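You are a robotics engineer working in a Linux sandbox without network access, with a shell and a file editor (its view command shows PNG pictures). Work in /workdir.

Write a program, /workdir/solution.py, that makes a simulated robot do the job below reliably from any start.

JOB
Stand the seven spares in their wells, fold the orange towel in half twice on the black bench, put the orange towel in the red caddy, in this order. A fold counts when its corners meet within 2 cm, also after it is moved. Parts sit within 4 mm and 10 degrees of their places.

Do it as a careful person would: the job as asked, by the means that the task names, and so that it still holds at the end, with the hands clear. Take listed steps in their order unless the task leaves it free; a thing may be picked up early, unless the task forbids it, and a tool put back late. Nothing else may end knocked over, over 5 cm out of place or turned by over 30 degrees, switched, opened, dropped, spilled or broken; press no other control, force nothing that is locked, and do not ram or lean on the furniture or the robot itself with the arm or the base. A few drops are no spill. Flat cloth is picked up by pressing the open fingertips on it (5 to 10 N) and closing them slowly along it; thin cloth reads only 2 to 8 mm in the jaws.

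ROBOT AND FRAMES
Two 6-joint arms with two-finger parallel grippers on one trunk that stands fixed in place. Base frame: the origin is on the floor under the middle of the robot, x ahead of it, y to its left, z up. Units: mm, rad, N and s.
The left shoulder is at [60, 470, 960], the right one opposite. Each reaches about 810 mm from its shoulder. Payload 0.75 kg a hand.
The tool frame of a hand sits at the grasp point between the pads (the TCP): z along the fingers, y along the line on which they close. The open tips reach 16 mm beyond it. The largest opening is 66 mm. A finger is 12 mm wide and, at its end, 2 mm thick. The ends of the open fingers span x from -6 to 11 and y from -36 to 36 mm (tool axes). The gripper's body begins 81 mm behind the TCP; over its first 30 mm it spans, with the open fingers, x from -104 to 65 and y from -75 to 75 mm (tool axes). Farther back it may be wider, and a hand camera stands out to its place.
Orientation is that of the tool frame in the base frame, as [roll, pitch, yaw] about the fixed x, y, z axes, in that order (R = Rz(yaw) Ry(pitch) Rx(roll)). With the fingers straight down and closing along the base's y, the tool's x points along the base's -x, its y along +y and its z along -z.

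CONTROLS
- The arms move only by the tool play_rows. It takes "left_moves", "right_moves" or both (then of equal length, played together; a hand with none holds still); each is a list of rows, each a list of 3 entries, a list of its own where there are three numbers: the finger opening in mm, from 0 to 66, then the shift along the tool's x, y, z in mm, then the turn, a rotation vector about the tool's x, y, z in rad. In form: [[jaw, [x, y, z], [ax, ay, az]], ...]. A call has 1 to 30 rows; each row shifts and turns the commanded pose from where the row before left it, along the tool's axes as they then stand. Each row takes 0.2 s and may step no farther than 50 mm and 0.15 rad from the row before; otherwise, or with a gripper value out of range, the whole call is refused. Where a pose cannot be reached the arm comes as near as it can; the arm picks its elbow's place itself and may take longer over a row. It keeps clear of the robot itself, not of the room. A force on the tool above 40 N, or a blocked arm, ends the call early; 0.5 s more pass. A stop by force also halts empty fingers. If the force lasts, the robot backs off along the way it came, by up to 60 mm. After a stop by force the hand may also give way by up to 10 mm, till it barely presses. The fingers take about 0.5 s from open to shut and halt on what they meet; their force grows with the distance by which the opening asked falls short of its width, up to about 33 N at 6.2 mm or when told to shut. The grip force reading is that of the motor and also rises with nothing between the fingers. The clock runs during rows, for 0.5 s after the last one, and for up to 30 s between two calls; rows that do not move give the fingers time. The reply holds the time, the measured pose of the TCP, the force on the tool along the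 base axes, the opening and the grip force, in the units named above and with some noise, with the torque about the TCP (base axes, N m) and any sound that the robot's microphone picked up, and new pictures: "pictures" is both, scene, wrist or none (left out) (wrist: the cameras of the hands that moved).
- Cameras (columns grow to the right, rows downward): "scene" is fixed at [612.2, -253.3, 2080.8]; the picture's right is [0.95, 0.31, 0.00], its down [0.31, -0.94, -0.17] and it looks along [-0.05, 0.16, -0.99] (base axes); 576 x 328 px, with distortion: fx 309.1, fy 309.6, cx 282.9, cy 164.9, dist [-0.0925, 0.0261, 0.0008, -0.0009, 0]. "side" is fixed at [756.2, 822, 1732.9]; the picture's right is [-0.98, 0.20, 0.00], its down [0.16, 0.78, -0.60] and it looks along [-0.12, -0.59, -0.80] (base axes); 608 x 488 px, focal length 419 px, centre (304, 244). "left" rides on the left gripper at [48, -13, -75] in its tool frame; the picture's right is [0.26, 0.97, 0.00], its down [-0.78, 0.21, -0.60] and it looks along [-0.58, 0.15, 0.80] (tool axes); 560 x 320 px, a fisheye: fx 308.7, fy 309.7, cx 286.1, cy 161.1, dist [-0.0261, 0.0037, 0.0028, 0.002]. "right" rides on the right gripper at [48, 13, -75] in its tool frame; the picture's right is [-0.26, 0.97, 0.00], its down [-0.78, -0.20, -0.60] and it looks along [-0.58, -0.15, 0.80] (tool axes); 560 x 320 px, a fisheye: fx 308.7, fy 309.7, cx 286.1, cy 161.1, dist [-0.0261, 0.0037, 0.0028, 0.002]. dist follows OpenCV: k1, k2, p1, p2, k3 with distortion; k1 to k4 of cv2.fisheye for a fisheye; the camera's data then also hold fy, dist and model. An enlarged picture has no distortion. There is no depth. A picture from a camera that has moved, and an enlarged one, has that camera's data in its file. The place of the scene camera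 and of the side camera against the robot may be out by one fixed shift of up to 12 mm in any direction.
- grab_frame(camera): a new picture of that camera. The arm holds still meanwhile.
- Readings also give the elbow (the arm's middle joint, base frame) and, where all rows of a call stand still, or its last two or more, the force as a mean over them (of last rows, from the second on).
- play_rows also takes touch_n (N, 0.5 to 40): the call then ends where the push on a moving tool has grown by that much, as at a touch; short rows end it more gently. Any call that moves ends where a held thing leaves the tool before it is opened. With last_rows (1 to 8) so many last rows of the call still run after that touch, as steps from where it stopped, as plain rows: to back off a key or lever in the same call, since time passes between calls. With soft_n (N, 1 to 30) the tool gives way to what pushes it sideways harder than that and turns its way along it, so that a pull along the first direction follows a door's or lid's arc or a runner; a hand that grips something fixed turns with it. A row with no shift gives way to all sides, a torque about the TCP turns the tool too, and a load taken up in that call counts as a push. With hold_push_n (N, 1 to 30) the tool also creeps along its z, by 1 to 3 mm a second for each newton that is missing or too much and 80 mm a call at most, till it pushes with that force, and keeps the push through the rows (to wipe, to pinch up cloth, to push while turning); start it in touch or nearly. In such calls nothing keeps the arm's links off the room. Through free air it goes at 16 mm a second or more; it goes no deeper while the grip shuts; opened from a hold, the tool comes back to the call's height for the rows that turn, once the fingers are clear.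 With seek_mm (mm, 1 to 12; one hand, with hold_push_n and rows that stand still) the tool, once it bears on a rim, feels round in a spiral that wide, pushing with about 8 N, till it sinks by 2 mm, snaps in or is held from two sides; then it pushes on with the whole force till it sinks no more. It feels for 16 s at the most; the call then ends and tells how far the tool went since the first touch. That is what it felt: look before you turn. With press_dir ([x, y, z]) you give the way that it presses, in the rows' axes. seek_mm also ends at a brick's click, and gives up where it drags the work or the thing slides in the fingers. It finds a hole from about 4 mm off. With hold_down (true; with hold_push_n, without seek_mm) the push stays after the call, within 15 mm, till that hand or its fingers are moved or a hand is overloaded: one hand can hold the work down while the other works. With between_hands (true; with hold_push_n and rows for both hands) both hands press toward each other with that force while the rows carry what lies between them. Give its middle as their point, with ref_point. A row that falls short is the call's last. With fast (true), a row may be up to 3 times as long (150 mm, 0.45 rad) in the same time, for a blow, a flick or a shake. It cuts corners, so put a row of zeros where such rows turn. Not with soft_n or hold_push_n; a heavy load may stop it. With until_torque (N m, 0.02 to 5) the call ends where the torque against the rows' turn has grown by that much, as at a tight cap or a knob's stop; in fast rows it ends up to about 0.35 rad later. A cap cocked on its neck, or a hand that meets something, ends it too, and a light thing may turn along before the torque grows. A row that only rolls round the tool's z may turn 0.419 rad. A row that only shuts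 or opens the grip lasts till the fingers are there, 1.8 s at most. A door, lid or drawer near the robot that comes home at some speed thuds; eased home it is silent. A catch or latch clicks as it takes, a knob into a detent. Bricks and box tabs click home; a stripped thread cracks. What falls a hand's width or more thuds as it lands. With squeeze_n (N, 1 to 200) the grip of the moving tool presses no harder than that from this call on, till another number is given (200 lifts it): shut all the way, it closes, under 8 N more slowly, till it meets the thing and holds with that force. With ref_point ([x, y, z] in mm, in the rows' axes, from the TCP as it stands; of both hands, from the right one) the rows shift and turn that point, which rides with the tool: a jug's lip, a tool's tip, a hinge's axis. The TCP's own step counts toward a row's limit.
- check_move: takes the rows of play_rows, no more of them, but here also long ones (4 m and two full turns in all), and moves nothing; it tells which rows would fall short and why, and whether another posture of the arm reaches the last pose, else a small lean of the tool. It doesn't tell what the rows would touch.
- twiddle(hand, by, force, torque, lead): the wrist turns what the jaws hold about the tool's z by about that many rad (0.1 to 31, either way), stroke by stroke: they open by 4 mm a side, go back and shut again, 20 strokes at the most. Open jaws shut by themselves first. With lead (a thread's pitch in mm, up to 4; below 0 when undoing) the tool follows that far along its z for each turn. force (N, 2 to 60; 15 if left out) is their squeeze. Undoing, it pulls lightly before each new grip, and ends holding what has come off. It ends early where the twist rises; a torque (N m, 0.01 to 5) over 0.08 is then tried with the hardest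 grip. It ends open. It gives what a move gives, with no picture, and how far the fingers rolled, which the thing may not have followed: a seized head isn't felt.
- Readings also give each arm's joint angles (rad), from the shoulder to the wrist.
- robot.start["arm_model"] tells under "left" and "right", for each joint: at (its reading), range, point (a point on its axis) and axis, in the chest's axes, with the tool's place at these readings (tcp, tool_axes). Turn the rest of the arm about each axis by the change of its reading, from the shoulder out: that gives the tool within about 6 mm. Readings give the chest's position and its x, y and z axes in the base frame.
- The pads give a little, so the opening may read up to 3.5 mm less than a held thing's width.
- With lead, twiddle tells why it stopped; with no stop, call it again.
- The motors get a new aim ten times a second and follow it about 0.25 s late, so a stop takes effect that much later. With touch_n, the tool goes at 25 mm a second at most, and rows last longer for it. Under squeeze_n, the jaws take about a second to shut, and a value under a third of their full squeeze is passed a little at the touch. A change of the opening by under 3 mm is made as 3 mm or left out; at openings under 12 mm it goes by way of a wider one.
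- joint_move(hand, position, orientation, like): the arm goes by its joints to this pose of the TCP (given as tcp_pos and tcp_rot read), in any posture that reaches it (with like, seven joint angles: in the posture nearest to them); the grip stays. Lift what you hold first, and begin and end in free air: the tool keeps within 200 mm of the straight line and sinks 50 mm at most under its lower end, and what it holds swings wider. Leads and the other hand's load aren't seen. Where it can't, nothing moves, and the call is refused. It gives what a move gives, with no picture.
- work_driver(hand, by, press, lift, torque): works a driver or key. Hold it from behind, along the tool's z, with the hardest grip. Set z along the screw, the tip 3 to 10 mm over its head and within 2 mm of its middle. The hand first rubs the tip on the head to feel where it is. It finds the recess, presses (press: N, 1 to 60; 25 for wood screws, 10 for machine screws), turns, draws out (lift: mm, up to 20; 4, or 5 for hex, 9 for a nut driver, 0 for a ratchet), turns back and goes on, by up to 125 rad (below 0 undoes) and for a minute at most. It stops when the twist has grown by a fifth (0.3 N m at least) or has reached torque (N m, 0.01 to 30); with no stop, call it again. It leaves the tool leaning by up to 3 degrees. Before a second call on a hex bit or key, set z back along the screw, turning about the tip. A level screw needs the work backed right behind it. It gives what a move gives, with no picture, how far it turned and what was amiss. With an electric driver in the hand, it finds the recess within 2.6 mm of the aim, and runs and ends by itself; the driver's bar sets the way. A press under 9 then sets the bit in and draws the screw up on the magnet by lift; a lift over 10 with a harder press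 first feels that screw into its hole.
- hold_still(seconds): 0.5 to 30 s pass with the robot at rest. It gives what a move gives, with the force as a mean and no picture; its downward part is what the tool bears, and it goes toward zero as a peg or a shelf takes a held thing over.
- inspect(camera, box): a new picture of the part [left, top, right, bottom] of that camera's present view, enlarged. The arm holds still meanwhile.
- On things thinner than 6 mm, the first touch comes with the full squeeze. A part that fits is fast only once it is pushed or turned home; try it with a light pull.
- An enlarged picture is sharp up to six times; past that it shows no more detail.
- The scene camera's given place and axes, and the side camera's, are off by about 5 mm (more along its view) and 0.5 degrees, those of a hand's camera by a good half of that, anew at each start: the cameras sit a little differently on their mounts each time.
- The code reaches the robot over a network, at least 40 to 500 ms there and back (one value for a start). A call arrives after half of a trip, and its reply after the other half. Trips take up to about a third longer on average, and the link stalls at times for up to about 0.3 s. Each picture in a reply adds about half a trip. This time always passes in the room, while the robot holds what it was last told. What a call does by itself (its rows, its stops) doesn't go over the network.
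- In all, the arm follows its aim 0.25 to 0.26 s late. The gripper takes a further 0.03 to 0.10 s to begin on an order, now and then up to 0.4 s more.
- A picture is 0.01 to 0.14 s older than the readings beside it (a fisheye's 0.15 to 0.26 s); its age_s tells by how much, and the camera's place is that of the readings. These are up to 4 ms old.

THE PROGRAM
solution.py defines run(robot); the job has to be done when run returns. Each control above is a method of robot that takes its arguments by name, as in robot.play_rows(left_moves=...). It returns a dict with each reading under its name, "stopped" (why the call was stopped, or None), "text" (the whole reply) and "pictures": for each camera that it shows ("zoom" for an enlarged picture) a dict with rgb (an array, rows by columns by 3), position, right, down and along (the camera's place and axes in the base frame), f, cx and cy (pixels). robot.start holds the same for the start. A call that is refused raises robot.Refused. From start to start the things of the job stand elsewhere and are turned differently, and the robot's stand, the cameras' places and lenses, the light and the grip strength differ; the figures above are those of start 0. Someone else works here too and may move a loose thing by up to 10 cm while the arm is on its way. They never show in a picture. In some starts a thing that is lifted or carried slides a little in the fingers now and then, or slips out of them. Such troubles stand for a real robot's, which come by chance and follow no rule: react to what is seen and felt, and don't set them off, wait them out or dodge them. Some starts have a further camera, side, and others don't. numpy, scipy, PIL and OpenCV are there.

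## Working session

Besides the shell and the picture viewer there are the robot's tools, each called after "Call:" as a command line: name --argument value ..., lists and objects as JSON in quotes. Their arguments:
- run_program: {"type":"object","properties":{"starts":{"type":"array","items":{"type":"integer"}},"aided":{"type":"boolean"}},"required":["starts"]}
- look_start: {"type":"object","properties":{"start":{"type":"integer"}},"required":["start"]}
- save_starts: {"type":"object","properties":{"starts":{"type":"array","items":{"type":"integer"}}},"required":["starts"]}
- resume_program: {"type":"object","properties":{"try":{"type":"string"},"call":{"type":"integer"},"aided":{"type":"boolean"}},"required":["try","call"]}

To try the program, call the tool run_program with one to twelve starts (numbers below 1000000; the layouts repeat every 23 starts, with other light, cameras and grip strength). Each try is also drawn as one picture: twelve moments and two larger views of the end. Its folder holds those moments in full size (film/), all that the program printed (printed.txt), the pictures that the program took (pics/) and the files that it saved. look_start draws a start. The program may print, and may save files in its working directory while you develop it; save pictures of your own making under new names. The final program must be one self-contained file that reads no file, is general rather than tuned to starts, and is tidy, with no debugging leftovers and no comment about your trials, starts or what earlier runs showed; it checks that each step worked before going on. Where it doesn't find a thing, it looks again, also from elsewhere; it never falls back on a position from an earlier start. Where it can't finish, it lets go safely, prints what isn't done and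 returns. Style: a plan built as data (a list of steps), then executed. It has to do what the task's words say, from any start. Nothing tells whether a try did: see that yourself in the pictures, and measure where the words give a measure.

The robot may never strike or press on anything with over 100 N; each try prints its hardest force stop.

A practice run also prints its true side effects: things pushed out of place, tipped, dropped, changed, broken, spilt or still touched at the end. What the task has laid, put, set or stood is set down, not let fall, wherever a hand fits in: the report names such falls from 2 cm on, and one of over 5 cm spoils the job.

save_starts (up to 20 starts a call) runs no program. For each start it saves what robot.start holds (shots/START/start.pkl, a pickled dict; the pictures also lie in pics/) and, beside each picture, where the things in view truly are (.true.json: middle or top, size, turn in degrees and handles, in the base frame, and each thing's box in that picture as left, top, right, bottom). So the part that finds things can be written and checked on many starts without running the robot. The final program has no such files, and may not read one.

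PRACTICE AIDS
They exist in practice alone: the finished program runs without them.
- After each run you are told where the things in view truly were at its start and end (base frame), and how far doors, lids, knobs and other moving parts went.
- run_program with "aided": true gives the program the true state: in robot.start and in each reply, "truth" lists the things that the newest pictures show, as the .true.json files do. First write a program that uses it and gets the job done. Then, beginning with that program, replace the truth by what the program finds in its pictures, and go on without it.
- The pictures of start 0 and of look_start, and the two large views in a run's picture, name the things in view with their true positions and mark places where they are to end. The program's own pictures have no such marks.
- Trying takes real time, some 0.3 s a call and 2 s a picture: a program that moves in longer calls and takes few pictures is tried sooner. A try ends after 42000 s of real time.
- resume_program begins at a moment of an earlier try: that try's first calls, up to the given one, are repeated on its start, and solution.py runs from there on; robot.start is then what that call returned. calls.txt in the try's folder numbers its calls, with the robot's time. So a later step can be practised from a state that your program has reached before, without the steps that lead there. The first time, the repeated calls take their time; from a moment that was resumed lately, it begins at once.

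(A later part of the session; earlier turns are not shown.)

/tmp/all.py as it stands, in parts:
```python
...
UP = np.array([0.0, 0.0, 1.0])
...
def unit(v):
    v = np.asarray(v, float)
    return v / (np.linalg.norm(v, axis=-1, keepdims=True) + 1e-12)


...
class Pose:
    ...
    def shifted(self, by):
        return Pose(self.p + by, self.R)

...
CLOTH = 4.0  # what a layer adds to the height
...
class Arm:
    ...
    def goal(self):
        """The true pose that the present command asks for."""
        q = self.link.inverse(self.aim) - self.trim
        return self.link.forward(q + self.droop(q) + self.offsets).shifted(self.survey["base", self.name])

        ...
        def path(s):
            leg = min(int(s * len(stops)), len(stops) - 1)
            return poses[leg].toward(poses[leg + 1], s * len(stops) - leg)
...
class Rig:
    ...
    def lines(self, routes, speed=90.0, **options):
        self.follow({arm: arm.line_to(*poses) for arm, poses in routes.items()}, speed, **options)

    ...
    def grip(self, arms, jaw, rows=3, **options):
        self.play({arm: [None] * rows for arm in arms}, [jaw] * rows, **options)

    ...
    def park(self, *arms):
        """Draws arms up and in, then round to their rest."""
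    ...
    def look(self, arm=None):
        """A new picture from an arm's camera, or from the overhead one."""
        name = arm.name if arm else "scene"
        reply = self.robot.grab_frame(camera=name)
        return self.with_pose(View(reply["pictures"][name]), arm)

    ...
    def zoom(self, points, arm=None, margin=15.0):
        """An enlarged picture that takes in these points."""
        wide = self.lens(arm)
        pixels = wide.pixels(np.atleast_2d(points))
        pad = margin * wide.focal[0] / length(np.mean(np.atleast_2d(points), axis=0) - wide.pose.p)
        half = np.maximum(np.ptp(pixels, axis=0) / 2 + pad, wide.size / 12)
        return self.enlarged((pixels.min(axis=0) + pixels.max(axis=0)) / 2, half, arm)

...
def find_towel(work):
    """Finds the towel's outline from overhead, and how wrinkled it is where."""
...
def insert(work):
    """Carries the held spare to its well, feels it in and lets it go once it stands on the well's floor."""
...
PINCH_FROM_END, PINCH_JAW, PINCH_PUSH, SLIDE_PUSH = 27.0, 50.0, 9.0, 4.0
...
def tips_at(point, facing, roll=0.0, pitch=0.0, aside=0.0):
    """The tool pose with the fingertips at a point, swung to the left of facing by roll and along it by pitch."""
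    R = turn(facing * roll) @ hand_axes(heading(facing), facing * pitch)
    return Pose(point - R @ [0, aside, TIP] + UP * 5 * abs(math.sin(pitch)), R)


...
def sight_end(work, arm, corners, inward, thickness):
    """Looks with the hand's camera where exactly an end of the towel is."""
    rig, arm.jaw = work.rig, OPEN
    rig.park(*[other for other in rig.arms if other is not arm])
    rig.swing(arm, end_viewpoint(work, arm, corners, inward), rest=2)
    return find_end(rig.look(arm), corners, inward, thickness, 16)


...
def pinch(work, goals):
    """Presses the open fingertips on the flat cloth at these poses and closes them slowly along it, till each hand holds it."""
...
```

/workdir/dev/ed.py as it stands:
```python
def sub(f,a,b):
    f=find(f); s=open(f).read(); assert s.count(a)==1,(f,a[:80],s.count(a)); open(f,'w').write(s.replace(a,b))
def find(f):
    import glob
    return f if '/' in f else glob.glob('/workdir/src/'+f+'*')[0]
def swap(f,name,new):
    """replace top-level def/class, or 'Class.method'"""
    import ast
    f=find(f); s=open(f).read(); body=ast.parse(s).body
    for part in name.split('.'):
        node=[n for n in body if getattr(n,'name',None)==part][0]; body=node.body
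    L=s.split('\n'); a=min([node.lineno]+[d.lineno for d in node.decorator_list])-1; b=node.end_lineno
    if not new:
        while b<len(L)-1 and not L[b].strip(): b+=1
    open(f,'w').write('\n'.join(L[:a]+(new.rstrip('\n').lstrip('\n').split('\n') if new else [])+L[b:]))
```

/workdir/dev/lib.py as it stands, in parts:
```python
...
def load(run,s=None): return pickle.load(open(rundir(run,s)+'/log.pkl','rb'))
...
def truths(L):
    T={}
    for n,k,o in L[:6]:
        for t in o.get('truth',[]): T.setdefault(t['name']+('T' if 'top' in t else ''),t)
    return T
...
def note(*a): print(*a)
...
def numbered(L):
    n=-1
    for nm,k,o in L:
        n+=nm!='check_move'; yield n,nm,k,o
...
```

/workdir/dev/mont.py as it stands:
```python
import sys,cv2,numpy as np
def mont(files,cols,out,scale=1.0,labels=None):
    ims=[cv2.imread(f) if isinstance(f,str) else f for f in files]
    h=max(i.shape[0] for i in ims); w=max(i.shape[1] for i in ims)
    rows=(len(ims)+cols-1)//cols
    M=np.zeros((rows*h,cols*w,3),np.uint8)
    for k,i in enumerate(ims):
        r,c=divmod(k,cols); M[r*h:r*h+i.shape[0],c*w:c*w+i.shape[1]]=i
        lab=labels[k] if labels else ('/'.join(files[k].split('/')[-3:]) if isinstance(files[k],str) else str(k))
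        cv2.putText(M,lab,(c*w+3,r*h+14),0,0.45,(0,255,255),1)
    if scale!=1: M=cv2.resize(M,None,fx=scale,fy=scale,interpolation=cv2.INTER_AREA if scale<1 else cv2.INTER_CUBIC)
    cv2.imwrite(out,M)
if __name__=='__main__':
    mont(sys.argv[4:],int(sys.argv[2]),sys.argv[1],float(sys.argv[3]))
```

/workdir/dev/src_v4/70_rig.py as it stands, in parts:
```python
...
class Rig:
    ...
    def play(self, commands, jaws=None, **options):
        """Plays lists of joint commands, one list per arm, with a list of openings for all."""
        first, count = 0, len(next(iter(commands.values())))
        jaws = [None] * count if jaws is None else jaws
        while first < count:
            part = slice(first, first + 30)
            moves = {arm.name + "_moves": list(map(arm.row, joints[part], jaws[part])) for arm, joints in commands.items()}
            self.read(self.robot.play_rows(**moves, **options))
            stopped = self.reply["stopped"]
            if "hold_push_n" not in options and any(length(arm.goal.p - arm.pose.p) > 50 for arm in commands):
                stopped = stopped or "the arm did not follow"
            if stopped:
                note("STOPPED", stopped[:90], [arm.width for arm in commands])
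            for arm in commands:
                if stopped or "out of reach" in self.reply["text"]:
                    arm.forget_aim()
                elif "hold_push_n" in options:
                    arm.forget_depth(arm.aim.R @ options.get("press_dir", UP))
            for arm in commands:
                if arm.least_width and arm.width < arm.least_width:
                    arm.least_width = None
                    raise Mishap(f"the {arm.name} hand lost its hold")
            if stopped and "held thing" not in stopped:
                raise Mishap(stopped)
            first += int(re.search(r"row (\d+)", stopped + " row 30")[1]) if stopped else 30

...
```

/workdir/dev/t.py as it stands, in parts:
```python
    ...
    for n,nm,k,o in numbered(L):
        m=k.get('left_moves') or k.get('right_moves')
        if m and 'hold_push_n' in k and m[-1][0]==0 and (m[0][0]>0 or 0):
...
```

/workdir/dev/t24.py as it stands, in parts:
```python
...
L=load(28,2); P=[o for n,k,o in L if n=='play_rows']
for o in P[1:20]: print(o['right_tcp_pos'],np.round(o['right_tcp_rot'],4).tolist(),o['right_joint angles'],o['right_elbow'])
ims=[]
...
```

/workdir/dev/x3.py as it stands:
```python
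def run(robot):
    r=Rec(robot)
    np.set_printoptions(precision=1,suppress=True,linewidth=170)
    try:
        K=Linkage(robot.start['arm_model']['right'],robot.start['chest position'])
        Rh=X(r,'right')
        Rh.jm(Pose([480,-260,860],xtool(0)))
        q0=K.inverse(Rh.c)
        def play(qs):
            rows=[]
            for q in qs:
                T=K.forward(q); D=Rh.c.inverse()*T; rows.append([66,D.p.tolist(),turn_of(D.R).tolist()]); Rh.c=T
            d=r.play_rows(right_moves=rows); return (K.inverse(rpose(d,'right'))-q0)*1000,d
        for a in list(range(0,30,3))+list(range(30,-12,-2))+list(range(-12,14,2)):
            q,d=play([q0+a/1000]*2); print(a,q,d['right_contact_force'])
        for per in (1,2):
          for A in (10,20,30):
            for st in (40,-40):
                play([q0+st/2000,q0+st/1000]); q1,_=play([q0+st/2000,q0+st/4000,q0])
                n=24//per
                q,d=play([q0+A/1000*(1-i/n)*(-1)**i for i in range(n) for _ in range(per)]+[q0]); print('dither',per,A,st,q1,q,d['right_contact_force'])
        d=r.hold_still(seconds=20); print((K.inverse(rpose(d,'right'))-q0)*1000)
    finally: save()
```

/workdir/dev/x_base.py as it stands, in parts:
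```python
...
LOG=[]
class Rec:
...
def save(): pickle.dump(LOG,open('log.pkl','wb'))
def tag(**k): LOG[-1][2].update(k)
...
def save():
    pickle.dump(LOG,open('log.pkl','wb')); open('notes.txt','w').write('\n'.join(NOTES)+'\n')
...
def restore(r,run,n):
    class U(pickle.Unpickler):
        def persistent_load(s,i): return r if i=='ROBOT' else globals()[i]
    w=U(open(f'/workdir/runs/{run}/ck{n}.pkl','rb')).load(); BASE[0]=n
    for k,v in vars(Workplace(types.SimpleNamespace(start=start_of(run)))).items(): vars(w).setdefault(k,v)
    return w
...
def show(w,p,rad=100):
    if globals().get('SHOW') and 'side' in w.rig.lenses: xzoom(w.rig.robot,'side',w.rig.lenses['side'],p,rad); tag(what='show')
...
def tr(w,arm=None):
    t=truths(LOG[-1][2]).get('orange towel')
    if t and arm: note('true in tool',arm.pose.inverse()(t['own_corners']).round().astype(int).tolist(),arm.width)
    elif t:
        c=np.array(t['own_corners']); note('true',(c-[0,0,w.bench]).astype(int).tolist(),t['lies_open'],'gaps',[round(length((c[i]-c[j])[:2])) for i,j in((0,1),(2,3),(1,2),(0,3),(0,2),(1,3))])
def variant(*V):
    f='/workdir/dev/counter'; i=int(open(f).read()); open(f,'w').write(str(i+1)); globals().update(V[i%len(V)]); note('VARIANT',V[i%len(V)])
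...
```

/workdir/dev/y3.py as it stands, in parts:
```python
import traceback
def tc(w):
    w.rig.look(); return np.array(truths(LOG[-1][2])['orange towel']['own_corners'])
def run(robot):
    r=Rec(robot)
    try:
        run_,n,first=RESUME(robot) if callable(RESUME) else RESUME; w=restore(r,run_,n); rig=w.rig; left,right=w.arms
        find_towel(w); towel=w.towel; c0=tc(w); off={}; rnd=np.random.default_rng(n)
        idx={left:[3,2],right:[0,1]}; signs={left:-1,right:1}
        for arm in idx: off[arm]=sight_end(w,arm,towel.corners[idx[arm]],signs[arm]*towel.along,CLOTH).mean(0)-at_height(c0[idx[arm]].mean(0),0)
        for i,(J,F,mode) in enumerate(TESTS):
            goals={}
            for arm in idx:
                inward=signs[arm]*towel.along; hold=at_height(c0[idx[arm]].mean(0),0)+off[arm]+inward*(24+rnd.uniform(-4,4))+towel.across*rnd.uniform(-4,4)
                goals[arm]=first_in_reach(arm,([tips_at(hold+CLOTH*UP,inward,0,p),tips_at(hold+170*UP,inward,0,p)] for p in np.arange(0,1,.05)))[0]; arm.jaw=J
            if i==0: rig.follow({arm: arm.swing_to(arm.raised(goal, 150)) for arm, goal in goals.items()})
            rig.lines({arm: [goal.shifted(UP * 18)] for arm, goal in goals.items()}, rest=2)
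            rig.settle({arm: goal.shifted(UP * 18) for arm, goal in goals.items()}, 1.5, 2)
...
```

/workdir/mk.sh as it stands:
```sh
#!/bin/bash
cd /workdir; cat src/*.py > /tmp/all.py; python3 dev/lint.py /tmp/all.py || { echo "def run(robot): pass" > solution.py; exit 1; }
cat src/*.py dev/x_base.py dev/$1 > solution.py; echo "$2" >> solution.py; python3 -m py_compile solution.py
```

```bash
cd /workdir && grep -h CHECKPOINT runs/098_start{274,296,1079,44}/notes.txt | awk '{print $3}' | tr '\n' ' '; cat dev/sh3.py; cat > dev/y6.py <<'E'
import traceback
def snap(w,rad=260):
    show(w,w.towel.middle+40*UP,rad); tr(w)
def expC(w,arm):
    rig=w.rig; t=w.towel; across,along=t.across,t.along
    far=t.corners[[1,2]].mean(0); near=t.corners[[0,3]].mean(0)
    if MODE=='along':
        hold=far-INSET*across; P=lambda p,a: tips_at(p,across,0,a)
    else:
        hold=far-INSET*across; P=lambda p,a: tips_at(p,along,-a,0)
    pinch(w,{arm:P(hold+CLOTH*UP,0)}); snap(w)
    for back,h,a in ROUTE:
        rig.lines({arm:[P(far-back*across+h*UP,a)]},70.,touching=True); snap(w)
    rig.grip([arm],30.); rig.lines({arm:[arm.goal.shifted(-25*across+15*UP),arm.goal.shifted(-25*across+120*UP)]}); snap(w)
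    find_towel(w); tag(what='show')
def run(robot):
    r=Rec(robot)
    try:
        if globals().get("VARIANTS"): variant(*VARIANTS)
        w=restore(r,*(RESUME(robot) if callable(RESUME) else RESUME)[:2]); find_towel(w)
        globals()[EXP](w,w.arms[0])
    except Exception: note(traceback.format_exc()); print(traceback.format_exc()[-300:])
    finally: save()
E
./mk.sh y6.py "SHOW=1;RESUME=('098_start274',309,11);EXP='expC';MODE='along';INSET=10;ROUTE=[(40,70,0),(130,115,0.1),(210,70,0.3),(255,20,0.5)]"
```

```text
4 7 22 63 100 138 174 211 251 287 309 3 6 20 62 125 161 226 277 314 349 365 4 7 21 69 109 145 185 221 299 334 350 4 7 22 96 138 178 217 254 313 348 370 """sh3.py run:start:a:b ... [cams]  : 'show' pictures of several runs"""
from lib import *
ims=[];lab=[]
args=[a for a in sys.argv[1:] if ':' in a]; opt=[a for a in sys.argv[1:] if ':' not in a]
W=int(opt[1]) if opt[1:] else 400
for a in args:
    run,s,lo,hi=a.split(':'); L=load(run,s)
    for n,nm,k,o in numbered(L):
        if int(lo)<=n<=int(hi) and o['pictures'] and nm!='start' and (o.get('what')=='show' if not opt or opt[0]=='show' else k.get('camera') in opt[0]):
            im=dec(list(o['pictures'].values())[0])['rgb'][...,::-1]; f=min(W/im.shape[1],W*.7/im.shape[0]); ims.append(cv2.resize(im,None,fx=f,fy=f,interpolation=cv2.INTER_AREA)); lab.append(f"{run}/{s} {n} {k.get('camera')}")
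print(len(ims)); mont(ims[:30],1600//W,'/workdir/view/a.png',labels=lab)
```

Call:
resume_program --try "098_start274" --call 309 --aided true

```text
start 274: the program ran to its end; ended at 602 s after 27 calls; force stops 0; side effects: none; picture: runs/099_start274/film.png
truly, at the start (base frame, mm): grease pot middle [592.0, -853.0, 771.0], turned -93.0 degrees; small descaler bottle middle [698.0, -532.0, 789.0], turned -75.0 degrees; yellow thermostat carton middle [566.0, -739.0, 782.0], turned -38.0 degrees; drain valve middle [485.0, -598.0, 775.0], turned -102.0 degrees; anode rod middle [396.0, -545.0, 796.0], turned -165.0 degrees; sealant stick middle [651.0, -728.0, 783.0], turned -132.0 degrees; blue lamp carton middle [400.0, -626.0, 775.0], turned 73.0 degrees; orange towel middle [299.0, -833.0, 752.0], its own corners [[68.0, -889.0, 750.0], [250.0, -1063.0, 752.0], [525.0, -773.0, 750.0], [349.0, -605.0, 750.0]], 97% lying open; black bench top [370.0, -971.0, 747.0], turned -138.0 degrees; red caddy top [-14.0, -1137.0, 751.0], turned -138.0 degrees; red caddy middle [13.0, -1113.0, 762.0], turned -138.0 degrees
truly, at the end (base frame, mm): grease pot middle [187.0, -1141.0, 775.0], turned -157.0 degrees; small descaler bottle middle [152.0, -1103.0, 793.0], turned -154.0 degrees; yellow thermostat carton middle [120.0, -1067.0, 786.0], turned -139.0 degrees; drain valve middle [88.0, -1033.0, 779.0], turned -167.0 degrees; anode rod middle [58.0, -999.0, 800.0], turned 132.0 degrees; sealant stick middle [29.0, -967.0, 787.0], turned 179.0 degrees; blue lamp carton middle [0.0, -934.0, 779.0], turned 44.0 degrees; orange towel middle [251.0, -783.0, 756.0], its own corners [[71.0, -892.0, 750.0], [292.0, -884.0, 752.0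], [364.0, -804.0, 750.0], [350.0, -606.0, 750.0]], 49% lying open; black bench top [370.0, -971.0, 747.0], turned -138.0 degrees; red caddy top [-14.0, -1137.0, 751.0], turned -138.0 degrees
```

```bash
cd /workdir && python3 dev/sh3.py 99:274:0:999 show 400; cat runs/099*/notes.txt | cut -c1-200
```

```text
7
[313] towel [   60.7  -888.    244.5 -1065.9   522.9  -772.1   351.5  -606. ] 404.82 [255.8 238.6] 0.00
[313] TRUE ((68 -889 1) (250 -1063 3) (525 -773 1) (349 -605 1)) 0.97 gaps (252 243 400 400 471 469)
[318] pressed ([-1.   0.2  3.3])
[320] pinched (([-3.2 -0.9  3.3] 4.40))
[322] true ((70 -891 1) (271 -1054 3) (520 -798 1) (349 -606 1)) 0.95 gaps (259 257 357 399 460 455)
[324] true ((72 -892 1) (290 -1029 3) (506 -811 1) (350 -606 1)) 0.87 gaps (257 258 307 399 441 427)
[326] true ((71 -892 1) (306 -943 1) (419 -833 1) (350 -606 1)) 0.64 gaps (240 237 158 400 353 340)
[328] true ((71 -892 1) (295 -904 3) (381 -815 1) (350 -606 1)) 0.52 gaps (224 211 124 400 319 303)
[330] true ((71 -892 1) (292 -884 2) (364 -804 1) (350 -606 1)) 0.49 gaps (221 198 108 400 306 284)
[333] true ((71 -892 1) (292 -884 3) (364 -804 1) (350 -606 1)) 0.49 gaps (221 198 108 400 306 284)
[336] towel [  61.1 -890.5  165.8 -976.9  426.5 -686.   347.5 -603.9] 397.79 [135.4 113.8] 5400.00
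[336] TRUE ((71 -892 1) (292 -884 3) (364 -804 1) (350 -606 1)) 0.49 gaps (221 198 108 400 306 284)
```

View /workdir/view/a.png

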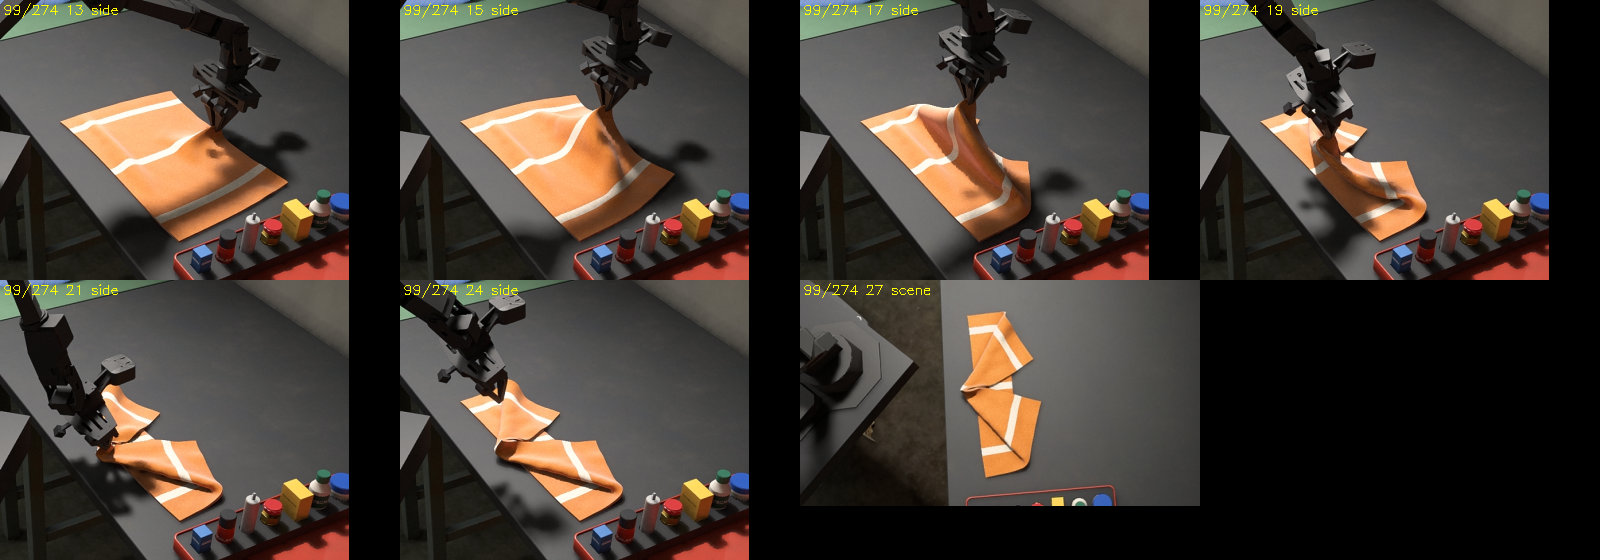

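```bash
cd /workdir && python3 - <<'E'
import sys; sys.path.insert(0,'dev')
from ed import *
sub('/workdir/dev/y6.py','def run(robot):','''def tc(w):
    """true corners in the program's frame, in the outline's order"""
    w.rig.look(); c=np.array(truths(LOG[-1][2])['orange towel']['own_corners']); c[:,2]=w.bench
    if not hasattr(w,'g'): w.g=w.towel.corners.mean(0)-c.mean(0)
    return c+w.g
def expF(w,arm):
    rig=w.rig; t=w.towel; across,along=t.across,t.along; tc(w)
    for ij,inward,route in (([3,2],-along,R1),([0,1],along,R2)):
        c=tc(w)[ij]; ac=unit(c[1]-c[0]); inw=np.cross(UP,ac)*np.sign(inward@along)
        hold=sight_end(w,arm,c,inw,CLOTH).mean(0)+PINCH_FROM_END*inw; sign=np.sign(inward@along)
        pinch(w,{arm:tips_at(hold+CLOTH*UP,inw)})
        for ahead,inn,h,roll in route:
            rig.lines({arm:[tips_at(hold+ahead*across+inn*inward+h*UP,inward,sign*roll)]},70.,touching=True); snap(w,300)
        rig.grip([arm],20.); rig.lines({arm:[arm.goal.shifted(25*across+15*UP),arm.goal.shifted(120*UP)]})
        rig.park(arm); rig.zoom(t.corners+60*across,margin=80); tag(what='show'); tr(w)
def run(robot):''')
E
./mk.sh y6.py "SHOW=1;RESUME=('098_start274',309,11);EXP='expF';R1=[(0,35,150,0),(45,25,90,.3),(110,20,14,.6),(130,22,8,.6)];R2=[(0,35,150,0),(45,5,90,.3),(110,-20,14,.6),(140,-25,8,.6)]"
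```

```text
(no output)
```

Call:
resume_program --try "098_start274" --call 309 --aided true

```text
start 274: the program ran to its end; ended at 597 s after 27 calls; force stops 0; side effects: drip towel is still touched; picture: runs/100_start274/film.png
truly, at the start (base frame, mm): grease pot middle [592.0, -853.0, 771.0], turned -93.0 degrees; small descaler bottle middle [698.0, -532.0, 789.0], turned -75.0 degrees; yellow thermostat carton middle [566.0, -739.0, 782.0], turned -38.0 degrees; drain valve middle [485.0, -598.0, 775.0], turned -102.0 degrees; anode rod middle [396.0, -545.0, 796.0], turned -165.0 degrees; sealant stick middle [651.0, -728.0, 783.0], turned -132.0 degrees; blue lamp carton middle [400.0, -626.0, 775.0], turned 73.0 degrees; orange towel middle [299.0, -833.0, 752.0], its own corners [[68.0, -889.0, 750.0], [250.0, -1063.0, 752.0], [525.0, -773.0, 750.0], [349.0, -605.0, 750.0]], 97% lying open; black bench top [370.0, -971.0, 747.0], turned -138.0 degrees; red caddy top [-14.0, -1137.0, 751.0], turned -138.0 degrees; red caddy middle [13.0, -1113.0, 762.0], turned -138.0 degrees
truly, at the end (base frame, mm): grease pot middle [187.0, -1141.0, 775.0], turned -157.0 degrees; small descaler bottle middle [152.0, -1103.0, 793.0], turned -154.0 degrees; yellow thermostat carton middle [120.0, -1067.0, 786.0], turned -139.0 degrees; drain valve middle [88.0, -1033.0, 779.0], turned -167.0 degrees; anode rod middle [58.0, -999.0, 800.0], turned 132.0 degrees; sealant stick middle [29.0, -967.0, 787.0], turned 179.0 degrees; blue lamp carton middle [0.0, -934.0, 779.0], turned 44.0 degrees; orange towel middle [313.0, -840.0, 758.0], its own corners [[85.0, -871.0, 750.0], [271.0, -1050.0, 756.0], [440.0, -714.0, 751.0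], [427.0, -711.0, 750.0]], 66% lying open; black bench top [370.0, -971.0, 747.0], turned -138.0 degrees; red caddy top [-14.0, -1137.0, 751.0], turned -138.0 degrees
^^^^^^^^^^^^^^^^^^^^^^^^^^^^^^^^^^^^^^^^^^^^^^^^^^^^^^^^^^^^^^^^^^^^^^^^^^^^^
  File "solution.py", line 1370, in follow
    self.play(commands, **options)
    ~~~~~~~~~^^^^^^^^^^^^^^^^^^^^^
  File "solution.py", line 1345, in play
    raise Mishap(stopped)
<run_path>.Mishap: the arm did not follow
```

```bash
cd /workdir && cat > v.sh <<'E'
#!/bin/bash
cd /workdir; d=$(ls -d runs/* | sort | tail -1); n=$(basename $d | cut -d_ -f1); s=${d##*start}
python3 dev/sh3.py $n:$s:${2:-0}:999 show ${3:-320}; grep -E "${1:-.}" $d/notes.txt | cut -c1-180
E
chmod +x v.sh; ./v.sh
```

```text
4
[313] towel [   60.8  -888.1   244.6 -1065.9   522.8  -772.1   351.5  -605.9] 404.83 [255.7 238.7] 0.00
[313] TRUE ((68 -889 1) (250 -1063 3) (525 -773 1) (349 -605 1)) 0.97 gaps (252 243 400 400 471 469)
[317] end right [ 346.1 -605.4  520.9 -773.2] [ 0.1  0.1 -1.   0.3]
[322] pressed ([0.8 0.1 3.7])
[323] STOPPED stopped in row 10 (right hand): the held thing left the tool; the commanded pose is now th (11.60)
[325] pinched (([1.  2.  3.6] 4.10))
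[328] true ((83 -873 1) (271 -1051 7) (418 -697 42) (407 -701 38)) 0.63 gaps (259 12 383 367 378 375)
[330] true ((84 -872 1) (271 -1050 7) (442 -716 1) (427 -711 1)) 0.65 gaps (258 16 375 379 391 373)
[332] true ((85 -871 1) (271 -1050 7) (440 -714 2) (427 -711 1)) 0.66 gaps (258 13 376 378 388 373)
[334] true ((85 -871 1) (271 -1050 7) (440 -714 2) (427 -711 1)) 0.66 gaps (258 13 376 378 388 373)
[336] STOPPED the arm did not follow (19.90)
[336] Traceback (most recent call last):
  File "solution.py", line 2887, in run
    globals()[EXP](w,w.arms[0])
    ~~~~~~~~~~~~~~^^^^^^^^^^^^^
  File "solution.py", line 2880, in expF
    rig.grip([arm],20.); rig.lines({arm:[arm.goal.shifted(25*across+15*UP),arm.goal.shifted(120*UP)]})
                         ~~~~~~~~~^^^^^^^^^^^^^^^^^^^^^^^^^^^^^^^^^^^^^^^^^^^^^^^^^^^^^^^^^^^^^^^^^^^^
  File "solution.py", line 1379, in lines
    self.follow({arm: arm.line_to(*poses) for arm, poses in routes.items()}, speed, **options)
    ~~~~~~~~~~~^^^^^^^^^^^^^^^^^^^^^^^^^^^^^^^^^^^^^^^^^^^^^^^^^^^^^^^^^^^^^^^^^^^^^^^^^^^^^^^
  File "solution.py", line 1370, in follow
    self.play(commands, **options)
    ~~~~~~~~~^^^^^^^^^^^^^^^^^^^^^
  File "solution.py", line 1345, in play
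    raise Mishap(stopped)
<run_path>.Mishap: the arm did not follow
```

View /workdir/view/a.png

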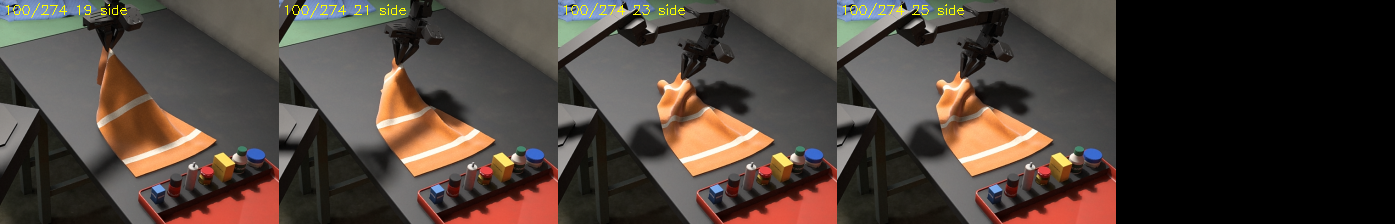

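```bash
cd /workdir/dev && python3 - <<'E'
from lib import *
L=load(100)
for n,nm,k,o in numbered(L):
    if nm=='play_rows' and n>10: print(n,o['right_tcp_pos'],o['right_tcp_rot'],o['right_joint angles'],o['right_contact_force'],len(k['right_moves']),np.sum([r[1] for r in k['right_moves']],0),o['text'][:230].replace('\n',' ') if n in(14,20,22,27) else '')
E
```

```text
11 [418.5, -708.8, 787.2] [3.129, 0.014, 0.869] [-0.579, 0.539, 0.0, 1.761, -0.021, 0.831, 1.705] [-0.8, -0.8, 0.7] 4 [-1.31 -1.22  0.98] 
12 [418.8, -708.9, 771.9] [3.129, 0.016, 0.871] [-0.579, 0.572, 0.0, 1.763, -0.023, 0.794, 1.705] [0.8, -0.4, 0.9] 5 [ 0.27 -0.24 16.18] 
13 [419.1, -709.4, 766.1] [3.126, 0.016, 0.873] [-0.579, 0.586, 0.0, 1.763, -0.023, 0.778, 1.705] [-2.2, 0.5, 11.7] 8 [0. 0. 0.] 
14 [419.3, -709.8, 767.2] [3.127, 0.012, 0.869] [-0.583, 0.586, 0.0, 1.761, -0.017, 0.782, 1.702] [-1.2, -0.3, 4.2] 16 [0. 0. 0.] clock: 578.3 left_tcp_pos: [87.2, 243.8, 1029.3] left_tcp_rot: [-3.141, -0.007, 1.691] left_contact_force: [0.1, 0.0, -0.5] left_mean force: [0.2, 1.06, -0.35] left_ft_torque: [-0.01, 0.01, 0.01] left_width: 66.0 left_grasp_force:
15 [420.6, -710.5, 766.2] [3.119, 0.011, 0.869] [-0.583, 0.586, 0.0, 1.765, -0.017, 0.77, 1.702] [-3.7, 2.7, 12.9] 6 [0. 0. 0.] 
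16 [420.6, -710.5, 766.2] [3.119, 0.011, 0.869] [-0.583, 0.586, 0.0, 1.765, -0.017, 0.77, 1.702] [-3.4, 2.4, 11.8] 3 [0. 0. 0.] 
17 [417.5, -711.2, 783.3] [3.128, 0.023, 0.869] [-0.583, 0.548, 0.0, 1.763, -0.031, 0.82, 1.71] [0.5, -1.2, -1.6] 7 [ -0.56   3.58 -29.9 ] 
18 [392.3, -733.8, 915.9] [3.131, 0.019, 0.841] [-0.661, 0.297, 0.0, 1.663, -0.021, 1.173, 1.646] [0.9, -0.2, -2.2] 13 [ -40.26    0.68 -133.14] 
20 [434.4, -761.9, 853.9] [-2.859, 0.009, 0.838] [-0.667, 0.74, 0.0, 1.155, 0.01, 1.529, 1.635] [-4.3, 3.5, 0.5] 9 [ 8.69 54.13 65.4 ] clock: 590.4 left_tcp_pos: [87.2, 243.8, 1029.3] left_tcp_rot: [-3.141, -0.007, 1.691] left_contact_force: [-0.5, -0.1, -0.5] left_ft_torque: [0.02, -0.02, 0.05] left_width: 66.0 left_grasp_force: 0.0 left_joint angles: [1.45, -0.
22 [457.5, -779.7, 793.5] [-2.639, 0.007, 0.829] [-0.674, 1.223, 0.0, 0.473, 0.03, 1.946, 1.644] [1.5, -1.0, 1.9] 11 [ 0.6  46.78 68.08] clock: 592.9 left_tcp_pos: [87.2, 243.8, 1029.3] left_tcp_rot: [-3.141, -0.007, 1.691] left_contact_force: [0.1, 0.2, -0.7] left_ft_torque: [0.0, 0.02, 0.03] left_width: 66.0 left_grasp_force: 0.0 left_joint angles: [1.45, -0.424,
24 [457.8, -779.9, 796.9] [-2.639, 0.007, 0.829] [-0.674, 1.222, 0.0, 0.466, 0.03, 1.957, 1.644] [-7.8, 4.7, 2.0] 8 [-8.43  3.49 31.44] 
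26 [456.2, -778.8, 791.5] [-2.632, 0.007, 0.829] [-0.672, 1.223, 0.0, 0.482, 0.03, 1.946, 1.644] [5.4, -4.3, -1.0] 3 [0. 0. 0.] 
27 [458.2, -779.4, 803.4] [-2.638, 0.002, 0.829] [-0.672, 1.218, 0.0, 0.45, 0.035, 1.976, 1.644] [-5.7, 4.5, 0.9] 11 [  -0.63  -67.48 -108.16] clock: 597.1 left_tcp_pos: [87.2, 243.8, 1029.3] left_tcp_rot: [-3.141, -0.007, 1.691] left_contact_force: [0.4, -0.6, 0.1] left_ft_torque: [0.0, -0.01, 0.06] left_width: 66.0 left_grasp_force: 0.1 left_joint angles: [1.45, -0.424
```

```bash
cd /workdir && sed -i 's/rig.lines({arm:\[tips_at(hold+ahead\*across+inn\*inward+h\*UP,inward,sign\*roll)\]}/rig.lines({arm:[rolled(arm,hold+ahead*across+inn*inward+h*UP,inward,sign*roll)]}/; s/arm.goal.shifted(25\*across+15\*UP),arm.goal.shifted(120\*UP)/rolled(arm,hold+(ahead+25)*across+inn*inward+25*UP,inward,sign*roll),rolled(arm,hold+ahead*across+inn*inward+150*UP,inward,0)/' dev/y6.py
./mk.sh y6.py "SHOW=1;RESUME=('098_start274',309,11);EXP='expF';R1=[(-45,35,150,0),(25,25,80,.3),(90,20,14,.6),(110,22,8,.6)];R2=[(-45,35,150,0),(25,5,80,.3),(90,-20,14,.6),(120,-25,8,.6)]"
```

```text
(no output)
```

Call:
resume_program --try "098_start274" --call 309 --aided true

```text
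start 274: the program ran to its end; ended at 661 s after 54 calls; force stops 0; side effects: none; picture: runs/101_start274/film.png
truly, at the start (base frame, mm): grease pot middle [592.0, -853.0, 771.0], turned -93.0 degrees; small descaler bottle middle [698.0, -532.0, 789.0], turned -75.0 degrees; yellow thermostat carton middle [566.0, -739.0, 782.0], turned -38.0 degrees; drain valve middle [485.0, -598.0, 775.0], turned -102.0 degrees; anode rod middle [396.0, -545.0, 796.0], turned -165.0 degrees; sealant stick middle [651.0, -728.0, 783.0], turned -132.0 degrees; blue lamp carton middle [400.0, -626.0, 775.0], turned 73.0 degrees; orange towel middle [299.0, -833.0, 752.0], its own corners [[68.0, -889.0, 750.0], [250.0, -1063.0, 752.0], [525.0, -773.0, 750.0], [349.0, -605.0, 750.0]], 97% lying open; black bench top [370.0, -971.0, 747.0], turned -138.0 degrees; red caddy top [-14.0, -1137.0, 751.0], turned -138.0 degrees; red caddy middle [13.0, -1113.0, 762.0], turned -138.0 degrees
truly, at the end (base frame, mm): grease pot middle [187.0, -1141.0, 775.0], turned -157.0 degrees; small descaler bottle middle [152.0, -1103.0, 793.0], turned -154.0 degrees; yellow thermostat carton middle [120.0, -1067.0, 786.0], turned -139.0 degrees; drain valve middle [88.0, -1033.0, 779.0], turned -167.0 degrees; anode rod middle [58.0, -999.0, 800.0], turned 132.0 degrees; sealant stick middle [29.0, -967.0, 787.0], turned 179.0 degrees; blue lamp carton middle [0.0, -934.0, 779.0], turned 44.0 degrees; orange towel middle [326.0, -881.0, 758.0], its own corners [[165.0, -987.0, 750.0], [188.0, -968.0, 750.0], [422.0, -704.0, 750.0], [417.0, -698.0, 753.0]], 46% lying open; black bench top [370.0, -971.0, 747.0], turned -138.0 degrees; red caddy top [-14.0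, -1137.0, 751.0], turned -138.0 degrees
```

```bash
cd /workdir && ./v.sh
```

```text
10
[313] towel [   60.7  -888.1   244.6 -1065.9   522.8  -772.1   351.5  -605.9] 404.83 [255.7 238.7] 0.00
[313] TRUE ((68 -889 1) (250 -1063 3) (525 -773 1) (349 -605 1)) 0.97 gaps (252 243 400 400 471 469)
[317] end right [ 346.1 -605.4  521.  -773.3] [ 0.2  0.1 -1.   0.2]
[321] pressed ([0.3 1.  3.6])
[322] STOPPED stopped in row 7 (right hand): the held thing left the tool; the commanded pose is now the (24.10)
[324] pinched (([1.2 3.2 3.6] 4.40))
[327] true ((74 -886 1) (285 -1035 7) (396 -668 45) (382 -674 38)) 0.63 gaps (258 15 383 374 389 374)
[329] true ((74 -886 1) (285 -1035 6) (424 -696 1) (405 -692 1)) 0.64 gaps (258 19 366 384 398 363)
[331] true ((88 -872 1) (284 -1035 7) (427 -691 1) (421 -682 2)) 0.63 gaps (255 11 373 383 384 379)
[333] true ((96 -865 1) (284 -1035 7) (431 -698 1) (433 -694 6)) 0.60 gaps (253 4 368 378 374 372)
[338] true ((96 -865 1) (284 -1035 7) (431 -698 1) (436 -690 3)) 0.62 gaps (253 9 368 382 374 377)
[341] end right [   80.8  -869.3   278.1 -1048.8] [-12.1  -3.8  -2.8 -13.3]
[347] pressed ([-0.9  0.4  2.9])
[349] pinched (([ 0.1 -3.1  3.1] 4.00))
[352] true ((157 -922 41) (172 -922 38) (432 -698 1) (438 -690 3)) 0.33 gaps (15 10 343 364 355 353)
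[354] true ((175 -948 1) (190 -966 1) (432 -698 1) (438 -690 3)) 0.41 gaps (23 10 361 368 359 371)
[356] true ((174 -948 1) (190 -966 1) (430 -700 1) (425 -693 5)) 0.42 gaps (24 9 358 358 356 360)
[358] true ((166 -981 1) (188 -968 1) (422 -705 1) (417 -698 4)) 0.44 gaps (26 9 352 378 376 354)
[363] true ((165 -987 1) (188 -968 1) (422 -704 1) (417 -698 4)) 0.46 gaps (30 8 353 383 382 354)
```

View /workdir/view/a.png

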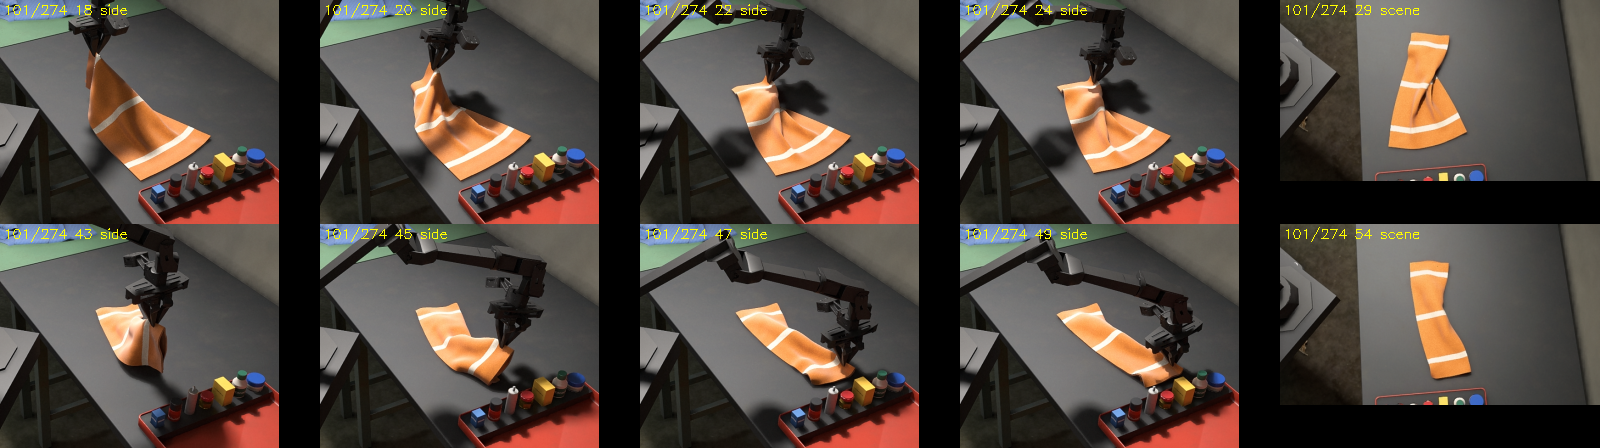

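```bash
cd /workdir && ./mk.sh y6.py "SHOW=1;RESUME=('098_start274',309,11);EXP='expF';R1=[(-80,-40,160,0),(-5,-70,80,.3),(55,-85,14,.6),(95,-85,8,.6)];R2=[(-80,10,170,0),(0,-35,80,.3),(60,-55,14,.6),(140,-70,8,.6)]"
```

```text
(no output)
```

Call:
resume_program --try "098_start274" --call 309 --aided true

```text
start 274: the program ran to its end; ended at 661 s after 52 calls; force stops 0; side effects: none; picture: runs/102_start274/film.png
truly, at the start (base frame, mm): grease pot middle [592.0, -853.0, 771.0], turned -93.0 degrees; small descaler bottle middle [698.0, -532.0, 789.0], turned -75.0 degrees; yellow thermostat carton middle [566.0, -739.0, 782.0], turned -38.0 degrees; drain valve middle [485.0, -598.0, 775.0], turned -102.0 degrees; anode rod middle [396.0, -545.0, 796.0], turned -165.0 degrees; sealant stick middle [651.0, -728.0, 783.0], turned -132.0 degrees; blue lamp carton middle [400.0, -626.0, 775.0], turned 73.0 degrees; orange towel middle [299.0, -833.0, 752.0], its own corners [[68.0, -889.0, 750.0], [250.0, -1063.0, 752.0], [525.0, -773.0, 750.0], [349.0, -605.0, 750.0]], 97% lying open; black bench top [370.0, -971.0, 747.0], turned -138.0 degrees; red caddy top [-14.0, -1137.0, 751.0], turned -138.0 degrees; red caddy middle [13.0, -1113.0, 762.0], turned -138.0 degrees
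truly, at the end (base frame, mm): grease pot middle [187.0, -1141.0, 775.0], turned -157.0 degrees; small descaler bottle middle [152.0, -1103.0, 793.0], turned -154.0 degrees; yellow thermostat carton middle [120.0, -1067.0, 786.0], turned -139.0 degrees; drain valve middle [88.0, -1033.0, 779.0], turned -167.0 degrees; anode rod middle [58.0, -999.0, 800.0], turned 132.0 degrees; sealant stick middle [29.0, -967.0, 787.0], turned 179.0 degrees; blue lamp carton middle [0.0, -934.0, 779.0], turned 44.0 degrees; orange towel middle [356.0, -846.0, 756.0], its own corners [[210.0, -976.0, 753.0], [214.0, -968.0, 750.0], [432.0, -654.0, 750.0], [422.0, -652.0, 755.0]], 46% lying open; black bench top [370.0, -971.0, 747.0], turned -138.0 degrees; red caddy top [-14.0, -1137.0, 751.0], turned -138.0 degrees
```

```bash
cd /workdir && ./v.sh true
```

```text
10
[327] true ((125 -834 1) (350 -959 7) (405 -579 55) (394 -584 50)) 0.60 gaps (257 12 384 367 379 378)
[329] true ((126 -831 1) (349 -959 7) (463 -624 1) (442 -608 3)) 0.60 gaps (257 26 354 387 395 363)
[331] true ((144 -808 1) (349 -959 8) (463 -624 1) (472 -599 2)) 0.60 gaps (255 27 354 389 368 380)
[333] true ((161 -791 1) (349 -959 7) (475 -632 2) (496 -615 6)) 0.58 gaps (252 27 350 378 352 374)
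[338] true ((161 -791 1) (349 -959 7) (475 -632 1) (495 -615 2)) 0.59 gaps (252 26 350 378 352 374)
[350] true ((189 -844 66) (217 -865 68) (474 -641 1) (473 -634 7)) 0.34 gaps (35 7 341 353 350 345)
[352] true ((196 -886 1) (220 -905 1) (473 -641 1) (471 -634 7)) 0.41 gaps (31 7 366 373 370 369)
[354] true ((196 -886 1) (220 -906 1) (467 -641 1) (459 -635 6)) 0.44 gaps (31 10 362 364 365 361)
[356] true ((210 -975 4) (214 -968 1) (433 -654 1) (422 -652 6)) 0.45 gaps (8 11 383 386 391 378)
[361] true ((210 -976 4) (214 -968 1) (432 -654 1) (422 -652 6)) 0.46 gaps (9 10 382 387 391 378)
```

View /workdir/view/a.png

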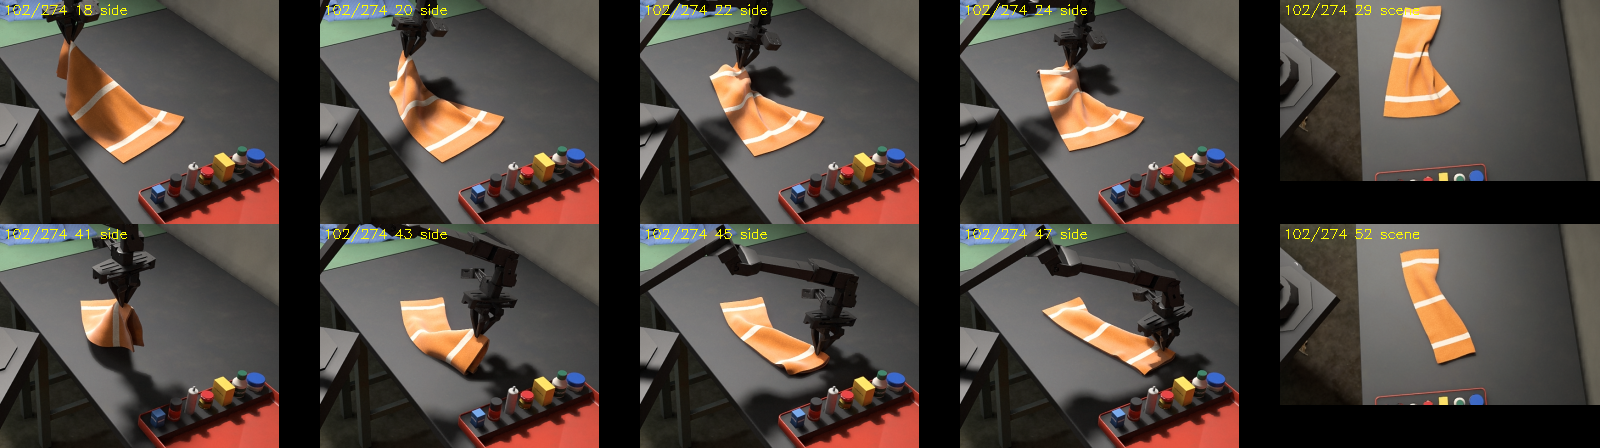

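```bash
cd /workdir && python3 dev/sh3.py 101:274:29:29 101:274:54:54 102:274:29:29 102:274:52:52 show 780
```

```text
4
```

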